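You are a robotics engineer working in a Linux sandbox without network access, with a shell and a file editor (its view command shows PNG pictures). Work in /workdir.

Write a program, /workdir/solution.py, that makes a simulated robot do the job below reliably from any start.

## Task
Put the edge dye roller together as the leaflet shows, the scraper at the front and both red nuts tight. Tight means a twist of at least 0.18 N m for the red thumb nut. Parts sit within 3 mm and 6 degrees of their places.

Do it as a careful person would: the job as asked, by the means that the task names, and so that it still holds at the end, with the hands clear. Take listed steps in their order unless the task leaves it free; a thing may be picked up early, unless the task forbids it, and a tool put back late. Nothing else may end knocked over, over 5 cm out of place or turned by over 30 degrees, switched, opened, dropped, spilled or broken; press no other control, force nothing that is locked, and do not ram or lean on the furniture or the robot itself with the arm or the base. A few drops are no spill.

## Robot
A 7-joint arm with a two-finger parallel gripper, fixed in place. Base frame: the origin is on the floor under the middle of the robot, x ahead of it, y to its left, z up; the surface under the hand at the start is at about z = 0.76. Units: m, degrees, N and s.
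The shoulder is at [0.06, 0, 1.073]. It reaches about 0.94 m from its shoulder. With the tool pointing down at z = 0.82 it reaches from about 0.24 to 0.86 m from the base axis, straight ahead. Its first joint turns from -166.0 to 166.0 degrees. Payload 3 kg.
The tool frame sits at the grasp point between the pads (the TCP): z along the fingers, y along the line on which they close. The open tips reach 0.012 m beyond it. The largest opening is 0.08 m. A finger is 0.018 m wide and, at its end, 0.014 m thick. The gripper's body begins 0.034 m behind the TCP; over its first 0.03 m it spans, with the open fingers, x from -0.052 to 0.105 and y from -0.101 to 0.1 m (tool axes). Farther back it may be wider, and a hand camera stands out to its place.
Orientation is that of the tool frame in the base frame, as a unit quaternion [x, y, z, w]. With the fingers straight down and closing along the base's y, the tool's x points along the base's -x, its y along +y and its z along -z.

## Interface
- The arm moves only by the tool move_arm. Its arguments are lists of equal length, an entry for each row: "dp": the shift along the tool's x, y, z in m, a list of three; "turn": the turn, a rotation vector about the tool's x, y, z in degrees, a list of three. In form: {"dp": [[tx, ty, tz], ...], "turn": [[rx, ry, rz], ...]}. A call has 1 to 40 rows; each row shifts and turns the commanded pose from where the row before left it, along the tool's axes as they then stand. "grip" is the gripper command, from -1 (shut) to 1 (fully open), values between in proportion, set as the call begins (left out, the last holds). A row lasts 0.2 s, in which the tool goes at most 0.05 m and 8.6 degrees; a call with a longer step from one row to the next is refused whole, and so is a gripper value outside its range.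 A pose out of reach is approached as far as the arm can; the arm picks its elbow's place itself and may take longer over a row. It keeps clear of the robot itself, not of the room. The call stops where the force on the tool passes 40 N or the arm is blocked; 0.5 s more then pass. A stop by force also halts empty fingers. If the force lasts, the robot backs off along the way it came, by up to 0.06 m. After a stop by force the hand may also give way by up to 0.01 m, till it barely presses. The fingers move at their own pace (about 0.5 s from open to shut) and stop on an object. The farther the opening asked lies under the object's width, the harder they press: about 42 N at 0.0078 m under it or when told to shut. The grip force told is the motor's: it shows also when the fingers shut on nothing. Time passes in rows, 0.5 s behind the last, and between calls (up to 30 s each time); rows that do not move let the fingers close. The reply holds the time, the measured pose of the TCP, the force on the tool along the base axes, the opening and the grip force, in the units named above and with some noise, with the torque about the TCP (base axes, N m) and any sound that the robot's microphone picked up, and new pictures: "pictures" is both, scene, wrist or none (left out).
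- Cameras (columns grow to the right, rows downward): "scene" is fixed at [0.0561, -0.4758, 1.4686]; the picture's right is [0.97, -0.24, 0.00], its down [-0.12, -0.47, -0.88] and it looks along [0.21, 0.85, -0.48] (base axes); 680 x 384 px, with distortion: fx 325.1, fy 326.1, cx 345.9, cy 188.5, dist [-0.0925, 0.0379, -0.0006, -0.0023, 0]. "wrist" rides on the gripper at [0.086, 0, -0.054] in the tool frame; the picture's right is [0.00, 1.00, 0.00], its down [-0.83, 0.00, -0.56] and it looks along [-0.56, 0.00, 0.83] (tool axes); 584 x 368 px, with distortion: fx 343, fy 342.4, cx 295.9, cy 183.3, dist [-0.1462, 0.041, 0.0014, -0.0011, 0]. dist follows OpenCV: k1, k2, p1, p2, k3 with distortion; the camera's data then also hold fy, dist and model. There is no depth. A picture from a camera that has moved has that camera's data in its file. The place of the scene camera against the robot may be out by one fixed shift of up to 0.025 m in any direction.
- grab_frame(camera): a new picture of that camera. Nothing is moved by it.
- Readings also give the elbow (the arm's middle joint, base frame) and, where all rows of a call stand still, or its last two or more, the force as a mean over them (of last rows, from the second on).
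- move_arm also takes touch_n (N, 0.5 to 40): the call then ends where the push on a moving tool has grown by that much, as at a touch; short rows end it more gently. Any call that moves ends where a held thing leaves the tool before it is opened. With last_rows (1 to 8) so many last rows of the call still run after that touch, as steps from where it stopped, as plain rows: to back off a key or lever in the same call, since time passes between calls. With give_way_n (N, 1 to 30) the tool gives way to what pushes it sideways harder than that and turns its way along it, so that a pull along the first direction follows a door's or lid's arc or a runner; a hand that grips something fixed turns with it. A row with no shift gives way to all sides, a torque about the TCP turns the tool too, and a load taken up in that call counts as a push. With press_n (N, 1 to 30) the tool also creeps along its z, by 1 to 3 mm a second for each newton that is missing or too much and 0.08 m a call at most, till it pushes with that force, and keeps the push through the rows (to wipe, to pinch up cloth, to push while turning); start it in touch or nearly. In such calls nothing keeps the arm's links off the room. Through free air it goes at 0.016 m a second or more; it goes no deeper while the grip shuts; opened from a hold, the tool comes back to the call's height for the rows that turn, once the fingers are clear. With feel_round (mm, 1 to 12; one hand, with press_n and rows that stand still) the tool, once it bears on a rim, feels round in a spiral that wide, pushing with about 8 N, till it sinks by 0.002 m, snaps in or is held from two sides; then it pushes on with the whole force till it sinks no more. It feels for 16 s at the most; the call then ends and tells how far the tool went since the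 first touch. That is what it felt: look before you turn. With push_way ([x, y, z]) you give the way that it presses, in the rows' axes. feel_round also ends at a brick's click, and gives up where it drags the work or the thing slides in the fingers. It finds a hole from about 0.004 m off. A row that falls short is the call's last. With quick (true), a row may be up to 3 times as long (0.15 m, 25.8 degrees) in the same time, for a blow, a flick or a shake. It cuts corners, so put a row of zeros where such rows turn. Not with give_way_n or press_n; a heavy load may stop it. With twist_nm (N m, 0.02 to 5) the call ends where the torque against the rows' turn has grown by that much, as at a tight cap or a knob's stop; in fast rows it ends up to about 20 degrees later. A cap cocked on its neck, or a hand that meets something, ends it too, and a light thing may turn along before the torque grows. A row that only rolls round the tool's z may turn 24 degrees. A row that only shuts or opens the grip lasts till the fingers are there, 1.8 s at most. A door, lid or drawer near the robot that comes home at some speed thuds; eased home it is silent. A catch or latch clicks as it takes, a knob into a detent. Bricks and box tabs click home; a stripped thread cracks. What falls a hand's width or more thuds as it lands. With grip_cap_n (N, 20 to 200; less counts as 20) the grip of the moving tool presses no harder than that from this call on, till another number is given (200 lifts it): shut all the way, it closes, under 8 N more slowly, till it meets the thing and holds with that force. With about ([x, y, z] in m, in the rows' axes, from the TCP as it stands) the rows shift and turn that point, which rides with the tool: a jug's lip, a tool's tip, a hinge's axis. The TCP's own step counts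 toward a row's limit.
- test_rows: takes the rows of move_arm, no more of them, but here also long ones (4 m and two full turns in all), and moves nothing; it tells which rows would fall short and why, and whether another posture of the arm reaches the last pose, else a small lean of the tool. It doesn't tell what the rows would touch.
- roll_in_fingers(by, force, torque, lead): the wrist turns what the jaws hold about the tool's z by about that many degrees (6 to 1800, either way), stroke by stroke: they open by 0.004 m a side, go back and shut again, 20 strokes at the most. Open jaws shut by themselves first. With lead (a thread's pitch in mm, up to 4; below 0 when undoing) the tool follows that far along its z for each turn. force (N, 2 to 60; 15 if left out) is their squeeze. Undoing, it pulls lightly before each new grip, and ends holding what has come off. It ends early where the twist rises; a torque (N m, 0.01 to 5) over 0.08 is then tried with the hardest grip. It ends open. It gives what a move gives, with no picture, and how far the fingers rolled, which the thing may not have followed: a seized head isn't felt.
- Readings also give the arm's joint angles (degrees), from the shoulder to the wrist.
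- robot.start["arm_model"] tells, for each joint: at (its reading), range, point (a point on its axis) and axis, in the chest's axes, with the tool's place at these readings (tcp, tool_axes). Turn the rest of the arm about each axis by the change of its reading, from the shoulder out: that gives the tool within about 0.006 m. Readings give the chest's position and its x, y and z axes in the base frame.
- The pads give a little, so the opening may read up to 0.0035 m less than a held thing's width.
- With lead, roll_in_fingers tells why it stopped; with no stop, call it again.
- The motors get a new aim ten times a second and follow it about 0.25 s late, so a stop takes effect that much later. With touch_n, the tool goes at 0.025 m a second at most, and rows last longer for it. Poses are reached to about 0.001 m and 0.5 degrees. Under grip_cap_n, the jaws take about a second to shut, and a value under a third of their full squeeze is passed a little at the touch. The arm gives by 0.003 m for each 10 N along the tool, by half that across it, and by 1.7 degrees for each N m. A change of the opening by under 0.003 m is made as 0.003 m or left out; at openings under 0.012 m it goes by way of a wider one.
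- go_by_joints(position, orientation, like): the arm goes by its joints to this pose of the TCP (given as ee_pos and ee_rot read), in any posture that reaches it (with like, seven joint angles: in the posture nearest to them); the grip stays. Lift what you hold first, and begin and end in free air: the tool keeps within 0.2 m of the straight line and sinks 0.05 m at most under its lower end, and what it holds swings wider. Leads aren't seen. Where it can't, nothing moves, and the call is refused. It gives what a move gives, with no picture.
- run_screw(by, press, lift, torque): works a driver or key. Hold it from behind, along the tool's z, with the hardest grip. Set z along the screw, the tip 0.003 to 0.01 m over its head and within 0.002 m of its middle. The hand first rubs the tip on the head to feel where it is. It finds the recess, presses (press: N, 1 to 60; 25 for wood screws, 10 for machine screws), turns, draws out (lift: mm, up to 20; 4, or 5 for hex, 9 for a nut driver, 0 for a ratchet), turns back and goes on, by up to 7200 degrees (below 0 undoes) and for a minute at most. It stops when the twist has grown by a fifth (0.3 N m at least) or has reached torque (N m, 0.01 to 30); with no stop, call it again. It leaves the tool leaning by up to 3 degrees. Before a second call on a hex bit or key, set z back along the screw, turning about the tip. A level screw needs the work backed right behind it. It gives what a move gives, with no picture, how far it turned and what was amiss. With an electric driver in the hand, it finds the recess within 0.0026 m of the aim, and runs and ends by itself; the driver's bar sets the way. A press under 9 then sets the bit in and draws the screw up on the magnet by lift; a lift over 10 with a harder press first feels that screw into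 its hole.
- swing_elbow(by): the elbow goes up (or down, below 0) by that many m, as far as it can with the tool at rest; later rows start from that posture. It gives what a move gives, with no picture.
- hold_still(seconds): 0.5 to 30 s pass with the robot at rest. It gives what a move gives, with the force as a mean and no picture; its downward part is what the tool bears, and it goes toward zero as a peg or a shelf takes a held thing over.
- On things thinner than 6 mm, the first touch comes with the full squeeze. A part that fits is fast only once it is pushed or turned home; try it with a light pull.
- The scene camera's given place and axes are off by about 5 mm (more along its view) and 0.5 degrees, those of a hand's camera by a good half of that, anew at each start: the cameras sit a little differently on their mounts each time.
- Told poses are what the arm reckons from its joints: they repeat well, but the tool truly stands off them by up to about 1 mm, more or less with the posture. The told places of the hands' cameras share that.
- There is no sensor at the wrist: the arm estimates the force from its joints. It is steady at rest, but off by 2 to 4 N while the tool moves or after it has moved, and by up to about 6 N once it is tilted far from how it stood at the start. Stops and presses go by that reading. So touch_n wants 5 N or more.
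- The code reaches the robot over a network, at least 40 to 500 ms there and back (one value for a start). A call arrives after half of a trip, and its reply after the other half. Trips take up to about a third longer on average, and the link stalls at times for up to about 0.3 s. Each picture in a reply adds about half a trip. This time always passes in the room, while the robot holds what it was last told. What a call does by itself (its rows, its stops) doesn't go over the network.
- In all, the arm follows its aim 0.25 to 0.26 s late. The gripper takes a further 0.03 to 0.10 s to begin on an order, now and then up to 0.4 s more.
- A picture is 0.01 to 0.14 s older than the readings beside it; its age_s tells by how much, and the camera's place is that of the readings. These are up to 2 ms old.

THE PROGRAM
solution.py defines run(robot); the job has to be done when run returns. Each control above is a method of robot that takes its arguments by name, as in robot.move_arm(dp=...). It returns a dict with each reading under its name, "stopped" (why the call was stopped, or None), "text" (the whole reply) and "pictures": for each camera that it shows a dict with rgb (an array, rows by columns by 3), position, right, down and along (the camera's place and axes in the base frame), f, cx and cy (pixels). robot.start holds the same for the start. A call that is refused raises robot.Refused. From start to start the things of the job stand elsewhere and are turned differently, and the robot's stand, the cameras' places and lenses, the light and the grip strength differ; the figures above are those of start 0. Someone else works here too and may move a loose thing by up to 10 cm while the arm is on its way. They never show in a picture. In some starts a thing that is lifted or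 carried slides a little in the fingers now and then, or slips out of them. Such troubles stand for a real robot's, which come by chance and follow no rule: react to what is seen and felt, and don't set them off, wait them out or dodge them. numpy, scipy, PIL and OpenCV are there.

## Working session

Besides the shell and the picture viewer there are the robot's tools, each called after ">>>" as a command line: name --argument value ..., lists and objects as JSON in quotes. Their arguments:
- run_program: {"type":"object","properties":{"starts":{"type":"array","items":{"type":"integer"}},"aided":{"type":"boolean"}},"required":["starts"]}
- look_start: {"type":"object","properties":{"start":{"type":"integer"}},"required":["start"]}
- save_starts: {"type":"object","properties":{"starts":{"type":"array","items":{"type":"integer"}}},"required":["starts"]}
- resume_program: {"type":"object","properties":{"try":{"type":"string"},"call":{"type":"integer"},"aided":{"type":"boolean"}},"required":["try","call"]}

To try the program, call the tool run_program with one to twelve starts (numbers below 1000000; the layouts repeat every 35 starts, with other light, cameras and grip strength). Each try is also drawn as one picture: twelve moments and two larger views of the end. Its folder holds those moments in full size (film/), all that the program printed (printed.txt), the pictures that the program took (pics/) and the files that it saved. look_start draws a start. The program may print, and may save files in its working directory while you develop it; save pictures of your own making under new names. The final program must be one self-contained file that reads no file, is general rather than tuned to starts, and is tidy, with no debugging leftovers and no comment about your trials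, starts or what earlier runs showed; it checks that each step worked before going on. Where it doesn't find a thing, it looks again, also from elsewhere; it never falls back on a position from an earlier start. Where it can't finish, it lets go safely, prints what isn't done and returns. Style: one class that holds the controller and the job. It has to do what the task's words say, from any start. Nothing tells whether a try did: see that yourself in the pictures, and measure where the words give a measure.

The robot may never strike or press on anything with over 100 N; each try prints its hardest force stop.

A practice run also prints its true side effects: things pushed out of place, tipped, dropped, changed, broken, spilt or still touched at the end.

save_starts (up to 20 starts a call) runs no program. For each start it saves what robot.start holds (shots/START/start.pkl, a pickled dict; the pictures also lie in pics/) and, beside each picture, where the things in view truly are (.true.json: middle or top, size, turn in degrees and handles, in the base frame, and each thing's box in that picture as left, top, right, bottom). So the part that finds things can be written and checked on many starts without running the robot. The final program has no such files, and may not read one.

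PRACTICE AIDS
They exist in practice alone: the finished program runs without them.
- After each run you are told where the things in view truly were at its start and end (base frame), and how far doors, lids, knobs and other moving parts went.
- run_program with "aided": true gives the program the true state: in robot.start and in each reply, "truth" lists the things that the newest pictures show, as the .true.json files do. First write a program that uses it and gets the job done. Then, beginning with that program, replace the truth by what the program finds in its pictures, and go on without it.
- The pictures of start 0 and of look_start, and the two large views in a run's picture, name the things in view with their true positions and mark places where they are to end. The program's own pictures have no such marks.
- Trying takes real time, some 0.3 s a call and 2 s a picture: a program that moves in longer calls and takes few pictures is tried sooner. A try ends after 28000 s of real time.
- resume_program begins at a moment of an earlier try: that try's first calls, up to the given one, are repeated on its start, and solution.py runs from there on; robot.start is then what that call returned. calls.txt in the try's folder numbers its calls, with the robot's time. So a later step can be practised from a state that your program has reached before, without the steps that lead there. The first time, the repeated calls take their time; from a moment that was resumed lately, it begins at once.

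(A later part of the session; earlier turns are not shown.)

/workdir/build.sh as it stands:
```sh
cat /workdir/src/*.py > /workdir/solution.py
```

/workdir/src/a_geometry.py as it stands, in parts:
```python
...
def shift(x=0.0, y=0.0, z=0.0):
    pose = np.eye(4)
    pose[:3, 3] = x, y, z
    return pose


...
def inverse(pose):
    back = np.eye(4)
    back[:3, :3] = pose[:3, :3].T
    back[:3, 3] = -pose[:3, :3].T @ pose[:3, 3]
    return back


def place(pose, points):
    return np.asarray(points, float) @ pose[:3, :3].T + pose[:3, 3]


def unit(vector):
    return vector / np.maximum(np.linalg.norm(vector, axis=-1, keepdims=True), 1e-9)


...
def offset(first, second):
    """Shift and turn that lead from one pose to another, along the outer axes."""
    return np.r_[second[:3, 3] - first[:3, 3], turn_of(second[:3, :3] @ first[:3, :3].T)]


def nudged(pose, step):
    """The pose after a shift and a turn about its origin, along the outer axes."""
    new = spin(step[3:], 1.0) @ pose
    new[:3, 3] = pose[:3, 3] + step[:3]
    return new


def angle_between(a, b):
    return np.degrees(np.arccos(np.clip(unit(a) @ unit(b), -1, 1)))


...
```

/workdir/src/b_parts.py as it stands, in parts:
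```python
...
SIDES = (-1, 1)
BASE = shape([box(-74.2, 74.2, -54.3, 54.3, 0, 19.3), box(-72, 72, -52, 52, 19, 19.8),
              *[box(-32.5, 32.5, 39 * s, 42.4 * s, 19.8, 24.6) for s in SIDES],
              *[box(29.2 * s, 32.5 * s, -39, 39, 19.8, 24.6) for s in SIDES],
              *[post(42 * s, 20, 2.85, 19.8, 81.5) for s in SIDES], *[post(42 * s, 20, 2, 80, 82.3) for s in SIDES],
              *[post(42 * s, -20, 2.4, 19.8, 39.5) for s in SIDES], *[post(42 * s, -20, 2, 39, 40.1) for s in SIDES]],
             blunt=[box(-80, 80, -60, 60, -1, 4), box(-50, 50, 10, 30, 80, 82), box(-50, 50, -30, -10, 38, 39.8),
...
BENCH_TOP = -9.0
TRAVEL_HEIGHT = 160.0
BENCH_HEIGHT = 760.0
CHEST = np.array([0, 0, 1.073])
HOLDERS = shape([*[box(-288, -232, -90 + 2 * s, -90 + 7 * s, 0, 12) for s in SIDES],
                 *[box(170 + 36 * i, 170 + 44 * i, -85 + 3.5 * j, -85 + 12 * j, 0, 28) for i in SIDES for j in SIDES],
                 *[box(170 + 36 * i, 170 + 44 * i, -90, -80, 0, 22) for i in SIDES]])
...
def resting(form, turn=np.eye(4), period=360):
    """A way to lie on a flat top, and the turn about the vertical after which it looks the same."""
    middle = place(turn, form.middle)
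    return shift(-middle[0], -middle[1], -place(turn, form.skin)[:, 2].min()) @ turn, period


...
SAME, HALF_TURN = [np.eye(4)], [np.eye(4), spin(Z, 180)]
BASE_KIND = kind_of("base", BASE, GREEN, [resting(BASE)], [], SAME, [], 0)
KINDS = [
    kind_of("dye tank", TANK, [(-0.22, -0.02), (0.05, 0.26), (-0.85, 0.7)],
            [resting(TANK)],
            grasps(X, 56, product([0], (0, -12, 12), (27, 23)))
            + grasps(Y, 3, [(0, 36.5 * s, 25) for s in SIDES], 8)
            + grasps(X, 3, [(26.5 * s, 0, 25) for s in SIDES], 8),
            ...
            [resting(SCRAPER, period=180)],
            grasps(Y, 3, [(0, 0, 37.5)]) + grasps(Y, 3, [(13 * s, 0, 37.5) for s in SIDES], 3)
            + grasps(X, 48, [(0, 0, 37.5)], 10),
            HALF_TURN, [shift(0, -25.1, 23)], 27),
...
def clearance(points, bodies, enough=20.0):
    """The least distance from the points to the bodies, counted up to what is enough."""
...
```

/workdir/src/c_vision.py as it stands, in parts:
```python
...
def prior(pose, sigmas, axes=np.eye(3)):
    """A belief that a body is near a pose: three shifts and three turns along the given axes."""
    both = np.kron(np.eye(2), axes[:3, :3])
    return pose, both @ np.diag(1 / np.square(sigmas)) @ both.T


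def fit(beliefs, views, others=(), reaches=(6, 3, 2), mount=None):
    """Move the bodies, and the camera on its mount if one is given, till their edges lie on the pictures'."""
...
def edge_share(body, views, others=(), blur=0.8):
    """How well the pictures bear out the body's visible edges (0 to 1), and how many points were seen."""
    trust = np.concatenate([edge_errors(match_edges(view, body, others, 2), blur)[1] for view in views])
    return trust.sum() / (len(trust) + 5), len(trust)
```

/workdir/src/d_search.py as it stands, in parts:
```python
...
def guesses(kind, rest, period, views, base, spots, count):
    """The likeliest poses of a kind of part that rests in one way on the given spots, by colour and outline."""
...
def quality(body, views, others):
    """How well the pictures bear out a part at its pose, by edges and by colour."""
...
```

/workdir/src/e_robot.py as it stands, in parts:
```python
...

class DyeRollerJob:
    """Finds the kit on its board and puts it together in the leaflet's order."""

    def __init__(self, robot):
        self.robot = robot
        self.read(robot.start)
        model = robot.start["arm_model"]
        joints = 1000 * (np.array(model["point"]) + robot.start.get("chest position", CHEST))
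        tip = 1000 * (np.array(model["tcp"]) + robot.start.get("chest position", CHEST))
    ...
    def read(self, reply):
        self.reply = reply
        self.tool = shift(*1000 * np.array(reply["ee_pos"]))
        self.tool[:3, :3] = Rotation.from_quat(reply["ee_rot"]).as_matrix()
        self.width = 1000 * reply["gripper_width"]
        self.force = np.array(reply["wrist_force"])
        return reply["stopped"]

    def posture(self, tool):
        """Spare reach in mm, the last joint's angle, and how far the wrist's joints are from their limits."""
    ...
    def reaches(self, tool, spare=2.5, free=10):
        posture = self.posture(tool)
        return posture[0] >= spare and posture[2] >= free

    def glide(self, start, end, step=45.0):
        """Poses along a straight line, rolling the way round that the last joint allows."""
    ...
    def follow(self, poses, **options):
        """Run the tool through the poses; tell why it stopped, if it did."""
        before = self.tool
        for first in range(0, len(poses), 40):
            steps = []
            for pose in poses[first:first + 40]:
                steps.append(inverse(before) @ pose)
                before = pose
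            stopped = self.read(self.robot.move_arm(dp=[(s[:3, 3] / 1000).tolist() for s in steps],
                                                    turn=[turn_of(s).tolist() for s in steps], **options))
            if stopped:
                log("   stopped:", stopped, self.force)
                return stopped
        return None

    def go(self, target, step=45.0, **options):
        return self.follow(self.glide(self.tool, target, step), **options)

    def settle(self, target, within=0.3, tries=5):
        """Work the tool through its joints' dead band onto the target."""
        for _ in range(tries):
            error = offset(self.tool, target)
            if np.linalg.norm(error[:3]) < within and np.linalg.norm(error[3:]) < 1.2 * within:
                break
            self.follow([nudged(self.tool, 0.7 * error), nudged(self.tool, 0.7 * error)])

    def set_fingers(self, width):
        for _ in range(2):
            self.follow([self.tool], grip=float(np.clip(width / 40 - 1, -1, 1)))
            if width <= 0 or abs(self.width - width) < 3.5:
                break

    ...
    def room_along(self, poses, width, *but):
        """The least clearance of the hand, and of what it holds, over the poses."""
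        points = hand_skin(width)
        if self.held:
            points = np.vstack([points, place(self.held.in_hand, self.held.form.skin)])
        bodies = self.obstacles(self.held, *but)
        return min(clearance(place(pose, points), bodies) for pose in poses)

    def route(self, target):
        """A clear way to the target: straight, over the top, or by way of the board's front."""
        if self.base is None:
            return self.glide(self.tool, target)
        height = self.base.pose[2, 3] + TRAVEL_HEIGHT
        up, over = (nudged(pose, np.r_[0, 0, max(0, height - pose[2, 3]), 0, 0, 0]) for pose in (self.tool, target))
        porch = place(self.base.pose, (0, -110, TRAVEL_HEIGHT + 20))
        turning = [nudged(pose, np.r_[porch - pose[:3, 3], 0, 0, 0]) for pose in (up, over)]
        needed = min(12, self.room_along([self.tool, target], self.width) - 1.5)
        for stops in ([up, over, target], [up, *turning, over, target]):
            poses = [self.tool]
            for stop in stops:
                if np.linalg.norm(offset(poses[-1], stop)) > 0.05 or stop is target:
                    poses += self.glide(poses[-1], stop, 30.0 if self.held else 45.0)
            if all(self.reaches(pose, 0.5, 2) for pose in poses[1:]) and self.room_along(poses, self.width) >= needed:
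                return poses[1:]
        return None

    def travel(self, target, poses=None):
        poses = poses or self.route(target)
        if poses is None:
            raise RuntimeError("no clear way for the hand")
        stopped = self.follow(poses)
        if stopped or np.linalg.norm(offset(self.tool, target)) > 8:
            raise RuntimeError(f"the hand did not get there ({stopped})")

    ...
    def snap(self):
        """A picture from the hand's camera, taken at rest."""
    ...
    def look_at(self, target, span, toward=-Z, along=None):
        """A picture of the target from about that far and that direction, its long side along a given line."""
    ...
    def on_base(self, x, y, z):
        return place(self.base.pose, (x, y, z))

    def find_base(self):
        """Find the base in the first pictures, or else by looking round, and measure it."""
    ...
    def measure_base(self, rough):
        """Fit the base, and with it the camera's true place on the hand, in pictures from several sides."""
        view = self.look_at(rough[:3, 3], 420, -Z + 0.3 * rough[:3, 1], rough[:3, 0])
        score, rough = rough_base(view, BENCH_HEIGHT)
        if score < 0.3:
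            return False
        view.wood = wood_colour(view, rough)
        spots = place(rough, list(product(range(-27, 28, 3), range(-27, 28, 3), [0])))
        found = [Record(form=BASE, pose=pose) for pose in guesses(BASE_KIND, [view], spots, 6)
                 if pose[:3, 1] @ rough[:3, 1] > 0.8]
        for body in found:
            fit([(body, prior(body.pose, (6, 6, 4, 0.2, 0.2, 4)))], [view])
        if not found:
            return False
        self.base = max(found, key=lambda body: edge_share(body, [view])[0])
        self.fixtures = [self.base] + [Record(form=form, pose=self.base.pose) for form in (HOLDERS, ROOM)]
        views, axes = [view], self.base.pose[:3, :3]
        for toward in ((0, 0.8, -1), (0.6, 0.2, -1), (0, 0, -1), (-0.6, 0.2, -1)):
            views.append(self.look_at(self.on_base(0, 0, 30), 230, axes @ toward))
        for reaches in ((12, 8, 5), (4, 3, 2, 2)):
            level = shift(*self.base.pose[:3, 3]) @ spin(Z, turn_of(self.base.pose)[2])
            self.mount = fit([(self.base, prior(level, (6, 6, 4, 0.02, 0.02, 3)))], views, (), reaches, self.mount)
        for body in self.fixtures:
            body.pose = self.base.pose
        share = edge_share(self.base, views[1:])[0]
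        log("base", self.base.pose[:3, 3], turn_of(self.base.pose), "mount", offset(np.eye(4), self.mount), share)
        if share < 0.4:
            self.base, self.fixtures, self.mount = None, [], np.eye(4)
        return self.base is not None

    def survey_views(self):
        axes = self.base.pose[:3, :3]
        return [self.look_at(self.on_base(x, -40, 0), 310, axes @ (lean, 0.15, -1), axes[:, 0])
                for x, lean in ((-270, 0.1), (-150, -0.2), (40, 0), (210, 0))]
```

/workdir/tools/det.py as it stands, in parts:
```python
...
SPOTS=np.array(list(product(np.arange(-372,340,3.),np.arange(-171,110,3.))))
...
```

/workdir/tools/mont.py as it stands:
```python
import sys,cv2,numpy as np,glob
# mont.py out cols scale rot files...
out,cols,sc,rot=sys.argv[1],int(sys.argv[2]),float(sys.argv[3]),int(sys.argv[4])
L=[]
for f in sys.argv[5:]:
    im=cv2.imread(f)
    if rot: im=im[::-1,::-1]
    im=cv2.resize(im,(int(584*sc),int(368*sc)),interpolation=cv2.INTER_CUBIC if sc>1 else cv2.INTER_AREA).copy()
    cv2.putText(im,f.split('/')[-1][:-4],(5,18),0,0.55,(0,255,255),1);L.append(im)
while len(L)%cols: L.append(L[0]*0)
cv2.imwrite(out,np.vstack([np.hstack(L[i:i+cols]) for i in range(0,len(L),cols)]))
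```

```bash
cd /workdir
python - <<'EOF'
p='src/e_robot.py'; s=open(p).read()
s=s.replace('''        spots = place(rough, list(product(range(-27, 28, 3), range(-27, 28, 3), [0])))
        found = [Record(form=BASE, pose=pose) for pose in guesses(BASE_KIND, [view], spots, 6)
''','''        spots = np.array(list(product(np.arange(-27.0, 28, 3), repeat=2)))
        found = [Record(form=BASE, pose=pose) for _, pose in guesses(BASE_KIND, *resting(BASE), [view], rough, spots, 6)
''')
s=s.replace('''class DyeRollerJob:''','''class Mishap(Exception):
    """A step did not go as planned."""


class DyeRollerJob:''').replace("RuntimeError","Mishap")
s=s.replace('''        height = self.base.pose[2, 3] + TRAVEL_HEIGHT
        up, over = (nudged(pose, np.r_[0, 0, max(0, height - pose[2, 3]), 0, 0, 0]) for pose in (self.tool, target))
        porch = place(self.base.pose, (0, -110, TRAVEL_HEIGHT + 20))
        turning = [nudged(pose, np.r_[porch - pose[:3, 3], 0, 0, 0]) for pose in (up, over)]
        needed = min(12, self.room_along([self.tool, target], self.width) - 1.5)
        for stops in ([up, over, target], [up, *turning, over, target]):
            poses = [self.tool]
            for stop in stops:
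                if np.linalg.norm(offset(poses[-1], stop)) > 0.05 or stop is target:
                    poses += self.glide(poses[-1], stop, 30.0 if self.held else 45.0)
            if all(self.reaches(pose, 0.5, 2) for pose in poses[1:]) and self.room_along(poses, self.width) >= needed:
                return poses[1:]
        return None
''','''        needed = min(14, self.room_along([self.tool, target], self.width) - 1.5)
        for by_porch, height in product((False, True), (80, 110, 140, 170) if self.held else (140, 180)):
            level = self.base.pose[2, 3] + height
            up, over = (raised(pose, max(0, level - pose[2, 3])) for pose in (self.tool, target))
            porch = self.on_base(0, -90, height)
            turning = [nudged(pose, np.r_[porch - pose[:3, 3], 0, 0, 0]) for pose in (up, over) if by_porch]
            poses = [self.tool]
            for stop in (up, *turning, over, target):
                if np.linalg.norm(offset(poses[-1], stop)) > 0.05 or stop is target:
                    poses += self.glide(poses[-1], stop, 20.0 if self.held else 35.0)
            if all(self.reaches(pose, 0.5, 2) for pose in poses[1:]) and self.room_along(poses, self.width) >= needed:
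                return poses[1:]
        return None
''')
open(p,'w').write(s)
p='src/a_geometry.py'; s=open(p).read()
s=s.replace('''def angle_between(a, b):''','''def raised(pose, height):
    return shift(0, 0, height) @ pose


def angle_between(a, b):''')
open(p,'w').write(s)
p='src/b_parts.py'; s=open(p).read()
s=s.replace("TRAVEL_HEIGHT = 160.0\n","SPOTS = np.array(list(product(np.arange(-372.0, 340, 3), np.arange(-171.0, 110, 3))))\n")
open(p,'w').write(s)
EOF
cat > src/f_find.py <<'EOF'

    # ------------------------------------------------------------ finding the parts

    def candidates(self, kind, views, spots, others):
        """Poses in which the pictures may show a part of this kind, the likeliest first."""
        found = []
        for rest, period in kind.rests:
            rough = guesses(kind, rest, period, views, self.base.pose, spots, 6)
            for score, pose in rough:
                if score > 0.35 * rough[0][0]:
                    body = Record(kind=kind, form=kind.form, pose=pose, seat=None)
                    fit([(body, prior(pose, (4, 4, 2, 2, 2, 4)))], views, others, (5, 3, 2))
                    body.quality = quality(body, views, others)
                    found.append(body)
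        return sorted(found, key=lambda body: -body.quality)

    def is_free(self, body):
        """Whether no other known part takes up this one's place."""
        return clearance(place(body.pose, body.form.core), [p for p in self.parts if p is not body]) > -1.5

    def missing(self, kind):
        return len(kind.seats) - sum(part.kind is kind for part in self.parts)

    def pick_out(self, views, spots):
        """Add those of the missing parts that the pictures show; doubtful ones get a closer look."""
        doubtful = []
        for kind in KINDS:
            if self.missing(kind):
                for body in self.candidates(kind, views, spots, [self.base, *self.parts]):
                    if self.missing(kind) and self.is_free(body):
                        if body.quality > 0.5:
                            self.parts.append(body)
                        elif body.quality > 0.25:
                            doubtful.append(body)
        for body in doubtful:
            if self.missing(body.kind) and self.is_free(body) and self.inspect(body):
                self.parts.append(body)
        for part in self.parts:
            log("  ", part.kind.name, offset(np.eye(4), inverse(self.base.pose) @ part.pose), round(part.quality, 2))

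    def survey(self):
        """Look the board over, from other places if need be, till all parts are known."""
        axes = self.base.pose[:3, :3]
        for y, pitch, span in ((-40, 0.15, 310), (-80, -0.1, 260), (0, 0.6, 260)):
            if any(self.missing(kind) for kind in KINDS):
                self.pick_out([self.look_at(self.on_base(x, y, 0), span, axes @ (lean, pitch, -1), axes[:, 0])
                               for x, lean in ((-270, 0.1), (-150, -0.2), (40, 0), (210, 0))], SPOTS)

    def inspect(self, part):
        """Measure a loose part from near by and from two sides; tell whether it is there."""
        middle = place(part.pose, part.form.middle)
        outward = unit((middle - self.shoulder) * (1, 1, 0))
        views = [self.look_at(middle, 190, -Z + 0.25 * outward + 0.3 * side * np.cross(Z, outward)) for side in SIDES]
        others = [self.base] + [other for other in self.parts if other is not part]
        trials = []
        for turn in HALF_TURN:
            body = Record(kind=part.kind, form=part.form, pose=part.pose @ turn)
            fit([(body, prior(body.pose, (4, 4, 2, 3, 3, 4)))], views, others, (8, 4, 2, 2))
            trials.append((quality(body, views, others), body.pose))
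        part.quality, pose = max(trials, key=lambda trial: trial[0])
        log("inspect", part.kind.name, np.array([t[0] for t in trials]), offset(part.pose, pose))
        if part.quality > 0.42:
            part.pose = pose
        return part.quality > 0.42

    def lose(self, part):
        """Forget where a part was, and look for it round that place first."""
        self.parts = [other for other in self.parts if other is not part]
        last = place(inverse(self.base.pose) @ part.pose, part.form.middle) * (1, 1, 0)
        axes = self.base.pose[:3, :3]
        views = [self.look_at(self.on_base(*last), 300, axes @ (0.25 * side, 0.15, -1), axes[:, 0]) for side in SIDES]
        self.pick_out(views, SPOTS[np.linalg.norm(SPOTS - last[:2], axis=1) < 150])
        self.survey()
EOF
cat > src/g_hands.py <<'EOF'

    # ------------------------------------------------------------ taking and putting

    def best_grasp(self, part, goals, lead):
        """The easiest grasp that takes the part from where it is to one of the goals, or None."""
        options = []
        for grasp in part.kind.grasps:
            take = part.pose @ grasp.tool
            if take[2, 2] < -0.25:
                for goal in goals:
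                    put = goal @ grasp.tool
                    if put[2, 2] < -0.25:
                        leans = np.degrees(np.arccos(np.minimum(1, [-take[2, 2], -put[2, 2]])))
                        options.append((grasp.rank + leans @ (0.2, 0.4), grasp, take, goal, put))
        best, rooms = None, {}
        for cost, grasp, take, goal, put in sorted(options, key=lambda option: option[0]):
            if best and cost >= best.cost:
                break
            above = take @ shift(0, 0, -APPROACH)
            if not all(self.reaches(pose) for pose in (take, put, above, raised(take, 50), raised(put, lead + 12))):
                continue
            if id(grasp) not in rooms:
                rooms[id(grasp)] = self.best_opening(part, grasp, [take, take @ shift(0, 0, -15), above])
            room, opening = rooms[id(grasp)]
            if room > 1.5:
                room_there = self.room_along([put, raised(put, lead)], grasp.width + RELEASE, part)
                cost += 15 / room + 15 / max(room_there, 0.01) + 0.01 * abs(self.posture(take)[1] - self.posture(put)[1])
                if room_there > 1.5 and (best is None or cost < best.cost):
                    best = Record(cost=cost, grasp=grasp, goal=goal, opening=opening, lead=lead, rooms=(room, room_there))
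        return best

    def best_opening(self, part, grasp, poses):
        """The opening of the fingers that leaves most room on the way in, and that room."""
        choices = [min(80, max(13, grasp.width + slack)) for slack in (18, 12, 7)]
        return max((self.room_along(poses, width), width) for width in choices)

    def refit(self, part, view):
        """Correct a loose part's pose by one more picture; tell whether it is still there."""
        others = [self.base] + [other for other in self.parts if other is not part]
        body = Record(kind=part.kind, form=part.form, pose=part.pose)
        fit([(body, prior(part.pose, (2, 2, 0.7, 0.7, 0.7, 2)))], [view], others, (8, 4, 2))
        part.quality = quality(body, [view], others)
        log("refit", part.kind.name, round(part.quality, 2), offset(part.pose, body.pose))
        if part.quality > 0.35:
            part.pose = body.pose
        return part.quality > 0.35

    def take(self, part, plan):
        """Grip the part as planned and lift it clear."""
        grasp = plan.grasp
        self.set_fingers(plan.opening)
        self.travel(part.pose @ grasp.tool @ shift(0, 0, -APPROACH))
        if not self.refit(part, self.snap()):
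            raise Mishap(f"the {part.kind.name} is not where it was")
        target = part.pose @ grasp.tool
        self.settle(target @ shift(0, 0, -APPROACH), 0.8)
        if self.go(target, 4, touch_n=8):
            self.go(target @ shift(0, 0, -APPROACH), 10)
            raise Mishap(f"the fingers met something at the {part.kind.name}")
        self.settle(target, 0.5, 3)
        self.snap()
        self.set_fingers(0)
        log("gripped", self.width, self.reply["grip_force"], self.force)
        if not grasp.width - 4.5 < self.width < grasp.width + 2.5 or self.width < 0.7:
            self.set_fingers(plan.opening)
            self.go(target @ shift(0, 0, -APPROACH), 10)
            raise Mishap(f"the {part.kind.name} was not gripped")
        self.held, part.in_hand, part.grasp = part, inverse(self.tool) @ part.pose, grasp
        self.go(raised(self.tool, 30), 6)

    def sight(self, goal):
        """Measure the held part and its surroundings in one picture: the tool's pose that sets it on its goal."""
        part, view = self.held, self.snap()
        part.pose = view.tool @ part.in_hand
        base = Record(form=BASE, pose=self.base.pose)
        seated = [other for other in self.parts if other.seat is not None and other is not part]
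        loose = [other for other in self.parts if other.seat is None and other is not part]
        belief = prior(part.pose, (3, 1.5, 3, 1, 4, 1), view.tool)
        fit([(part, belief), (base, prior(base.pose, (1.5, 1.5, 0.7, 0.1, 0.1, 0.4)))], [view], seated + loose, (10, 6, 3, 2, 2))
        change = offset(part.in_hand, inverse(view.tool) @ part.pose)
        part.in_hand = inverse(view.tool) @ part.pose
        log("sight", part.kind.name, "q", np.array([quality(part, [view], [base] + seated), edge_share(base, [view], [part] + seated)[0]]),
            "hand", change, "base", offset(self.base.pose, base.pose))
        goal = base.pose @ inverse(self.base.pose) @ goal
        return goal @ inverse(part.pose) @ self.tool

    def put(self, plan):
        """Bring the held part over its goal, line it up by sight and lower it till it sits."""
        part, height = self.held, plan.lead + 8
        self.travel(raised(plan.goal @ inverse(part.in_hand), height))
        for attempt in range(5):
            for _ in range(3):
                target = self.sight(plan.goal)
                error = offset(self.tool, raised(target, height))
                log("  error", error)
                self.settle(raised(target, height))
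                if np.linalg.norm(error) < 1.5:
                    break
            stopped = self.go(raised(target, -1), 2, touch_n=7)
            short = (self.tool - target)[2, 3]
            log("  lowered", stopped, offset(target, self.tool), self.force)
            if short < 1.5:
                break
            self.snap()
            self.go(raised(target, height), 6)
        else:
            raise Mishap(f"the {part.kind.name} does not go in")
        self.snap()
        part.pose = plan.goal

    def release(self):
        part, self.held = self.held, None
        self.set_fingers(max(13, part.grasp.width + RELEASE))
        self.go(self.tool @ shift(0, 0, -APPROACH), 8)
        self.snap()
EOF
cat > src/z_run.py <<'EOF'

    def run(self):
        self.find_base()
        self.survey()
        for kind in KINDS:
            for seat in kind.seats:
                part = [p for p in self.parts if p.kind is kind and p.seat is None][0]
                self.inspect(part)
                plan = self.best_grasp(part, [self.base.pose @ seat @ twin for twin in kind.twins], kind.lead)
                log("plan", kind.name, plan.cost, plan.rooms, plan.opening, offset(np.eye(4), plan.grasp.tool))
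                self.take(part, plan)
                if kind.name == "thumb nut":
                    self.travel(raised(plan.goal @ inverse(part.in_hand), 22))
                    for _ in range(2):
                        self.settle(raised(self.sight(plan.goal), 22))
                    self.snap()
                    return
                self.put(plan)
                self.release()
                part.seat = seat


def log(*a):
    np.set_printoptions(suppress=True, precision=2, linewidth=200)
    print(*a)


def run(robot):
    DyeRollerJob(robot).run()
EOF
python - <<'EOF'
p='/workdir/src/e_robot.py'; s=open(p).read()
a=s.index('    def survey_views')
s=s[:a].rstrip('\n')+'\n'
open(p,'w').write(s)
p='/workdir/src/b_parts.py'; s=open(p).read()
s=s.replace("BENCH_HEIGHT = 760.0\n","BENCH_HEIGHT = 760.0\nAPPROACH = 40.0\nRELEASE = 8.0\n")
open(p,'w').write(s)
EOF
sh build.sh; python -c "import solution"
```

```text
(no output)
```

>>> run_program --starts '[0]' --aided true

```text
start 0: the program crashed; ended at 225 s after 124 calls; force stops 0; side effects: dr scraper is still touched; picture: runs/012_start0/film.png
truly, at the start (base frame, m): dye tank middle [0.36, 0.613, 0.784], turned -19.0 degrees; orange scraper middle [0.323, 0.521, 0.788], turned -45.0 degrees; bearing block middle [0.264, 0.52, 0.791], turned -121.0 degrees; bearing block middle [0.366, 0.455, 0.791], turned 68.0 degrees; brass roller middle [0.631, 0.221, 0.794], turned -45.0 degrees; fence plate middle [0.705, 0.295, 0.777], turned -45.0 degrees; red thumb nut middle [0.702, 0.158, 0.781], turned -121.0 degrees; red thumb nut middle [0.776, 0.217, 0.781], turned -45.0 degrees; dye roller board middle [0.549, 0.38, 0.778], turned -45.0 degrees; dye roller base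 middle [0.571, 0.401, 0.81], turned -45.0 degrees
truly, at the end (base frame, m): dye tank middle [0.57, 0.4, 0.804], turned -45.0 degrees; orange scraper middle [0.553, 0.383, 0.844], turned -45.0 degrees; bearing block middle [0.264, 0.52, 0.791], turned -121.0 degrees; bearing block middle [0.366, 0.455, 0.791], turned 68.0 degrees; brass roller middle [0.631, 0.221, 0.794], turned -45.0 degrees; fence plate middle [0.705, 0.295, 0.777], turned -45.0 degrees; red thumb nut middle [0.702, 0.158, 0.781], turned -121.0 degrees; red thumb nut middle [0.776, 0.217, 0.781], turned -45.0 degrees; dye roller base middle [0.571, 0.401, 0.81], turned -45.0 degrees; dye roller board middle [0.549, 0.38, 0.778], turned -45.0 degrees; cobbler's hammer middle [0.882, 0.443, 0.774], turned -84.0 degrees; suede shoulder bag middle [0.595, 0.825, 0.788]
ne, as far along as the tool got [ 0.9 -1.3  0.8]
  lowered stopped in row 18: the force on the tool changed by as much as was asked; the commanded pose now lies on the row's line, as far along as the tool got [ 0.32  0.35  3.27 -0.04  0.23 -0.11] [ 0.9 -1.3  0.8]
sight scraper q [0.7  0.61] hand [ 0.11  0.08 -0.15 -0.09 -0.06 -0.02] base [ 0.04 -0.35 -0.5  -0.01  0.06  0.02]
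  error [-0.25  0.64  0.04  0.05  0.25 -0.2 ]
   stopped: stopped in row 19: the force on the tool changed by as much as was asked; the commanded pose now lies on the row's line, as far along as the tool got [ 1.2 -0.4  1.4]
  lowered stopped in row 19: the force on the tool changed by as much as was asked; the commanded pose now lies on the row's line, as far along as the tool got [ 0.35  0.16  2.96  0.02  0.22 -0.05] [ 1.2 -0.4  1.4]
sight scraper q [0.7  0.61] hand [-0.03  0.17  0.17 -0.11  0.09 -0.24] base [-0.27 -0.1  -0.66 -0.01  0.05  0.01]
  error [ 0.15  0.55  0.32 -0.07  0.48 -0.12]
   stopped: stopped in row 18: the force on the tool changed by as much as was asked; the commanded pose now lies on the row's line, as far along as the tool got [ 0.1 -1.4  1.1]
  lowered stopped in row 18: the force on the tool changed by as much as was asked; the commanded pose now lies on the row's line, as far along as the tool got [ 1.25 -0.25  3.48  0.14 -0.01  0.13] [ 0.1 -1.4  1.1]
sight scraper q [0.68 0.6 ] hand [ 0.   -0.22  0.06  0.26  0.02  0.29] base [-0.11 -0.25 -0.74 -0.03  0.05  0.01]
  error [ 0.14  0.85  0.57  0.41 -0.3   0.15]
   stopped: stopped in row 18: the force on the tool changed by as much as was asked; the commanded pose now lies on the row's line, as far along as the tool got [ 0.6 -0.8 -0.8]
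  lowered stopped in row 18: the force on the tool changed by as much as was asked; the commanded pose now lies on the row's line, as far along as the tool got [ 0.36 -0.15  3.13  0.04 -0.13  0.2 ] [ 0.6 -0.8 -0.8]
Traceback (most recent call last):
  File "solution.py", line 1050, in run
    DyeRollerJob(robot).run()
    ~~~~~~~~~~~~~~~~~~~~~~~^^
  File "solution.py", line 1039, in run
    self.put(plan)
    ~~~~~~~~^^^^^^
  File "solution.py", line 1013, in put
    raise Mishap(f"the {part.kind.name} does not go in")
<run_path>.Mishap: the scraper does not go in
```

```bash
cd /workdir; cut -c1-220 runs/012_start0/printed.txt | head -50; ls runs/012_start0/pics/*.png | wc -l; python tools/mont.py view/a.png 4 0.85 1 $(ls runs/012_start0/pics/*_wrist.png | tail -n +11 | head -20)
```

```text
base [571.04 401.54 769.84] [  0.   -0.  -44.8] mount [-3.42 -2.45  3.93 -0.03  0.34 -0.22] 0.6648794761055977
   dye tank [-299.14    2.14    0.14    0.43   -0.3    26.27] 0.68
   scraper [-260.97  -89.28   -0.26   -1.     -0.67 -179.84] 0.72
   bearing block [-183.22 -105.24   -0.76   -0.14    0.12  111.98] 0.68
   bearing block [-301.6  -132.05   -0.18    0.39    0.37  103.78] 0.59
   roller [169.95 -85.08  23.91  -0.01   0.17 179.89] 0.59
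   fence plate [169.97  19.83  -0.68  -0.42   0.28  -0.03] 0.71
   thumb nut [275.09  14.92  -1.01   0.44   0.07  -0.02] 0.75
   thumb nut [265.03 -79.06  -1.23   0.58   0.12  -1.65] 0.74
inspect dye tank [0.71 0.64] [ 0.16  0.   -0.13 -0.04  0.47  0.12]
plan dye tank 9.776636397706437 (np.float64(9.000000000000085), np.float64(4.5894960937095775)) 74 [   0.     -0.42   29.97 -123.13  123.13    8.61]
refit dye tank 0.71 [ 0.26  0.03  0.05 -0.11  0.04  0.01]
gripped 55.199999999999996 42.5 [ 1.9 -1.3 -0.4]
sight dye tank q [0.67 0.49] hand [ 0.78 -0.13  0.29 -0.02  0.22 -0.14] base [ 0.62  0.48 -0.7   0.03 -0.02  0.08]
  error [ 1.6   1.25 -0.04  0.4  -0.24  0.13]
sight dye tank q [0.67 0.47] hand [-0.03 -0.02 -0.07  0.05 -0.1   0.03] base [ 0.62  0.18 -0.61  0.05  0.02  0.09]
  error [-0.03  0.03 -0.29 -0.09  0.03  0.18]
   stopped: stopped in row 8: the force on the tool changed by as much as was asked; the commanded pose now lies on the row's line, as far along as the tool got [0.  1.1 0.2]
  lowered stopped in row 8: the force on the tool changed by as much as was asked; the commanded pose now lies on the row's line, as far along as the tool got [ 0.23 -0.33  3.09  0.09 -0.03 -0.18] [0.  1.1 0.2]
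sight dye tank q [0.67 0.49] hand [-0.08  0.05  0.08 -0.02  0.03 -0.04] base [ 0.72  0.48 -0.53  0.03 -0.    0.1 ]
  error [ 0.56 -0.15  0.09  0.23 -0.09 -0.2 ]
   stopped: stopped in row 8: the force on the tool changed by as much as was asked; the commanded pose now lies on the row's line, as far along as the tool got [0.6 1.5 0.6]
  lowered stopped in row 8: the force on the tool changed by as much as was asked; the commanded pose now lies on the row's line, as far along as the tool got [-0.26  0.15  0.31 -0.17  0.24  0.21] [0.6 1.5 0.6]
inspect scraper [0.63 0.63] [ 1.34  0.84  0.    1.51 -1.43 -0.12]
plan scraper 15.276729823986138 (np.float64(8.999999999999886), np.float64(1.5000000000001137)) 21 [-13.    0.   40.5 180.    0.    0. ]
refit scraper 0.65 [-1.21 -0.85  0.4  -1.01  1.19  0.05]
gripped 2.0 42.5 [-0.5 -0.8 -0.1]
sight scraper q [0.71 0.59] hand [-1.99  0.2  -0.14 -0.27 -2.04 -0.18] base [-0.28 -0.33 -0.49 -0.02  0.06  0.05]
  error [-0.92 -0.68 -0.8   1.33  1.78  0.15]
sight scraper q [0.69 0.6 ] hand [ 0.07  0.08 -0.14 -0.15 -0.11 -0.04] base [-0.29 -0.53 -0.34 -0.02  0.04  0.03]
  error [-0.1  -0.69  0.31  0.33  0.16  0.1 ]
  lowered None [-0.4   1.19  2.29  0.14 -0.23  0.15] [ 2.2 -1.7  5.9]
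sight scraper q [0.71 0.6 ] hand [ 0.22  0.34 -0.42 -0.46 -0.23 -0.22] base [-0.03 -0.25 -0.42 -0.05  0.05  0.02]
  error [ 1.11  0.49  2.69 -0.3   0.4  -0.47]
sight scraper q [0.69 0.61] hand [ 0.13 -0.22 -0.26  0.29 -0.12  0.17] base [-0.17 -0.29 -0.65 -0.03  0.07  0.01]
  error [ 0.08  0.65 -0.47  0.28  0.04  0.21]
   stopped: stopped in row 18: the force on the tool changed by as much as was asked; the commanded pose now lies on the row's line, as far along as the tool got [ 0.9 -1.3  0.8]
  lowered stopped in row 18: the force on the tool changed by as much as was asked; the commanded pose now lies on the row's line, as far along as the tool got [ 0.32  0.35  3.27 -0.04  0.23 -0.11] [ 0.9 -1.3  0.8]
sight scraper q [0.7  0.61] hand [ 0.11  0.08 -0.15 -0.09 -0.06 -0.02] base [ 0.04 -0.35 -0.5  -0.01  0.06  0.02]
  error [-0.25  0.64  0.04  0.05  0.25 -0.2 ]
   stopped: stopped in row 19: the force on the tool changed by as much as was asked; the commanded pose now lies on the row's line, as far along as the tool got [ 1.2 -0.4  1.4]
  lowered stopped in row 19: the force on the tool changed by as much as was asked; the commanded pose now lies on the row's line, as far along as the tool got [ 0.35  0.16  2.96  0.02  0.22 -0.05] [ 1.2 -0.4  1.4]
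sight scraper q [0.7  0.61] hand [-0.03  0.17  0.17 -0.11  0.09 -0.24] base [-0.27 -0.1  -0.66 -0.01  0.05  0.01]
  error [ 0.15  0.55  0.32 -0.07  0.48 -0.12]
   stopped: stopped in row 18: the force on the tool changed by as much as was asked; the commanded pose now lies on the row's line, as far along as the tool got [ 0.1 -1.4  1.1]
  lowered stopped in row 18: the force on the tool changed by as much as was asked; the commanded pose now lies on the row's line, as far along as the tool got [ 1.25 -0.25  3.48  0.14 -0.01  0.13] [ 0.1 -1.4  1.1]
sight scraper q [0.68 0.6 ] hand [ 0.   -0.22  0.06  0.26  0.02  0.29] base [-0.11 -0.25 -0.74 -0.03  0.05  0.01]
  error [ 0.14  0.85  0.57  0.41 -0.3   0.15]
   stopped: stopped in row 18: the force on the tool changed by as much as was asked; the commanded pose now lies on the row's line, as far along as the tool got [ 0.6 -0.8 -0.8]
  lowered stopped in row 18: the force on the tool changed by as much as was asked; the commanded pose now lies on the row's line, as far along as the tool got [ 0.36 -0.15  3.13  0.04 -0.13  0.2 ] [ 0.6 -0.8 -0.8]
37
```

View /workdir/view/a.png

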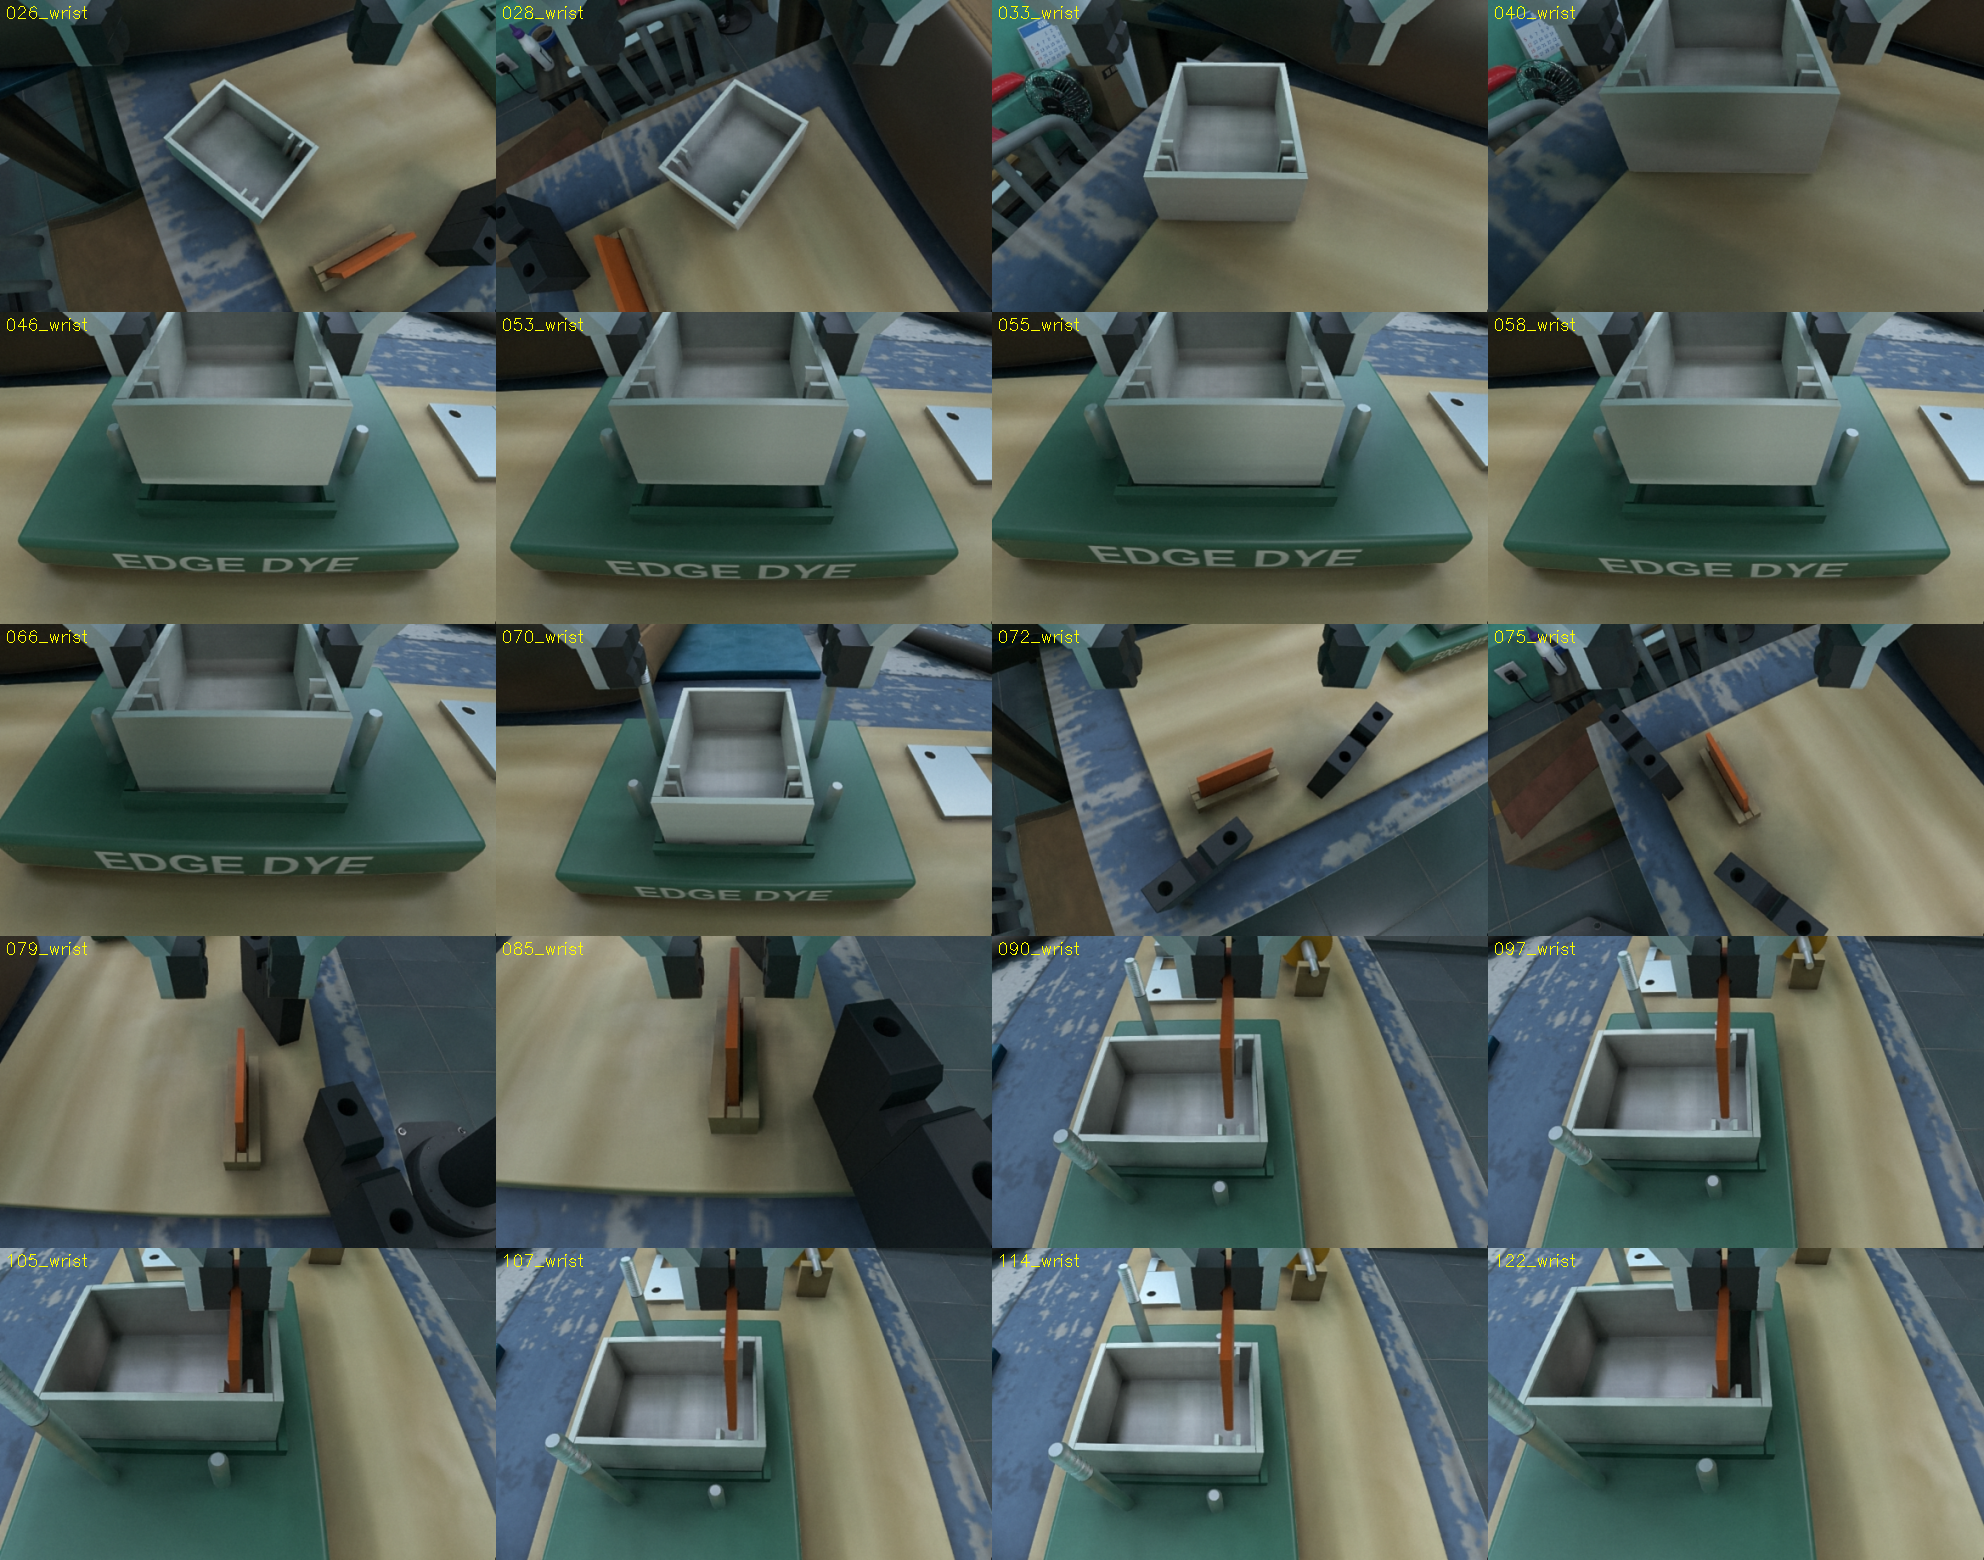

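```bash
cd /workdir; cat runs/012_start0/pics/055_wrist.true.json 2>/dev/null | head -30; ls runs/012_start0/pics | head -8; cat shots/0/pics/000_wrist.true.json | head -c 900; cat runs/012_start0/calls.txt | sed -n 40,70p | cut -c1-150
```

```text
000_scene.json
000_scene.png
000_wrist.json
000_wrist.png
002_wrist.json
002_wrist.png
005_wrist.json
005_wrist.png
{"time_s": 0.0, "things": [{"name": "dye tank", "centre": [0.36, 0.613, 0.784], "size": [0.056, 0.076, 0.03], "yaw": -19.0, "tilt": 0, "foot_top_z": [0.769, 0.799], "box": [461, 59, 565, 143]}, {"name": "orange scraper", "centre": [0.323, 0.521, 0.788], "size": [0.048, 0.003, 0.038], "yaw": -45.0, "tilt": 0, "foot_top_z": [0.769, 0.807], "box": [411, 42, 469, 89]}, {"name": "bearing block", "centre": [0.264, 0.52, 0.791], "size": [0.014, 0.06, 0.044], "yaw": -121.0, "tilt": 0, "foot_top_z": [0.769, 0.813], "box": [412, -16, 480, 38]}, {"name": "bearing block", "centre": [0.366, 0.455, 0.791], "size": [0.014, 0.06, 0.044], "yaw": 68.0, "tilt": 0, "foot_top_z": [0.769, 0.813], "box": [341, 69, 391, 143]}, {"name": "brass roller", "centre": [0.631, 0.221, 0.794], "size": [0.1, 0.044, 0.044], "yaw": -45.0, "tilt": 0, "foot_top_z": [0.772, 0.816], "box": [160, 266, 200, 302]}, {"name": "fence40 97.7 s move_arm
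41 98.5 s move_arm
42 100.9 s move_arm
43 101.8 s move_arm
44 102.9 s move_arm
45 103.7 s move_arm
46 104.9 s move_arm
47 106.0 s move_arm
48 107.0 s move_arm
49 108.1 s move_arm
50 109.1 s move_arm
51 111.6 s move_arm
52 112.4 s move_arm
53 114.1 s move_arm
54 115.7 s move_arm
55 116.6 s move_arm
56 119.8 s move_arm
57 120.6 s move_arm
58 124.0 s move_arm
59 124.9 s move_arm
60 128.6 s move_arm
61 133.8 s move_arm
62 134.6 s move_arm
63 135.8 s move_arm
64 138.4 s move_arm
65 139.5 s move_arm
66 140.5 s move_arm
67 141.4 s move_arm
68 142.5 s move_arm
69 144.2 s move_arm
70 148.5 s move_arm
```

```bash
cd /workdir; df -h /workdir | tail -1; du -sh runs/012_start0; cat > src/z_run.py <<'EOF'

    def run(self):
        self.find_base()
        self.survey()
        for kind in KINDS:
            for seat in kind.seats:
                part = [p for p in self.parts if p.kind is kind and p.seat is None][0]
                self.inspect(part)
                plan = self.best_grasp(part, [self.base.pose @ seat @ twin for twin in kind.twins], kind.lead)
                log("plan", kind.name, plan.cost, np.array(plan.rooms), plan.opening, offset(np.eye(4), plan.grasp.tool))
                self.take(part, plan)
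                if kind.name == "thumb nut":
                    self.travel(raised(plan.goal @ inverse(part.in_hand), 22))
                    for _ in range(2):
                        self.settle(raised(self.sight(plan.goal), 22))
                    self.snap()
                    return
                self.put(plan)
                self.release()
                part.seat = seat


def run(robot):
    DyeRollerJob(robot).run()
EOF
cat > src/zz_dev.py <<'EOF'


import pickle
TRACE = []
CALLS = [0]


def log(*a):
    np.set_printoptions(suppress=True, precision=2, linewidth=200)
    print(f"[c{CALLS[0]} p{len(TRACE)}]", *[round(float(x), 2) if isinstance(x, (float, np.floating)) else x for x in a])


def state_of(job):
    return dict(mount=job.mount, cam=job.camera_on_tool, base=job.base and job.base.pose, tool=job.tool, width=job.width,
                calls=CALLS[0], parts=[dict({k: v for k, v in vars(p).items() if k not in ("kind", "form")},
                                            kind=[k.name for k in KINDS].index(p.kind.name), held=p is job.held) for p in job.parts])


_snap, _read = DyeRollerJob.snap, DyeRollerJob.read


def snap(self):
    view = _snap(self)
    TRACE.append(state_of(self))
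    pickle.dump(TRACE, open("trace.pkl", "wb"))
    return view


def read(self, reply):
    CALLS[0] += reply is not self.robot.start
    return _read(self, reply)


DyeRollerJob.snap, DyeRollerJob.read = snap, read
EOF
sed -i 's/log("   stopped:", stopped, self.force)/log("   stopped:", stopped[:70], self.force)/' src/e_robot.py
sed -i 's/log("  lowered", stopped, offset/log("  lowered", offset/; s/stopped = self.go(raised(target, -1), 2, touch_n=7)/self.go(raised(target, -1), 2, touch_n=7)/' src/g_hands.py
sed -i 's/grasps(Y, 3, \[(0, 0, 37.5)\]) + grasps(Y, 3, \[(13 \* s, 0, 37.5) for s in SIDES\], 3)/grasps(Y, 3, [(0, 0, 40)]) + grasps(Y, 3, [(13 * s, 0, 40) for s in SIDES], 3)/; s/grasps(X, 48, \[(0, 0, 37.5)\], 10)/grasps(X, 48, [(0, 0, 40)], 10)/' src/b_parts.py
sh build.sh
```

```text
/dev/vda        252G  1.8G   80G   3% /
15M	runs/012_start0
```

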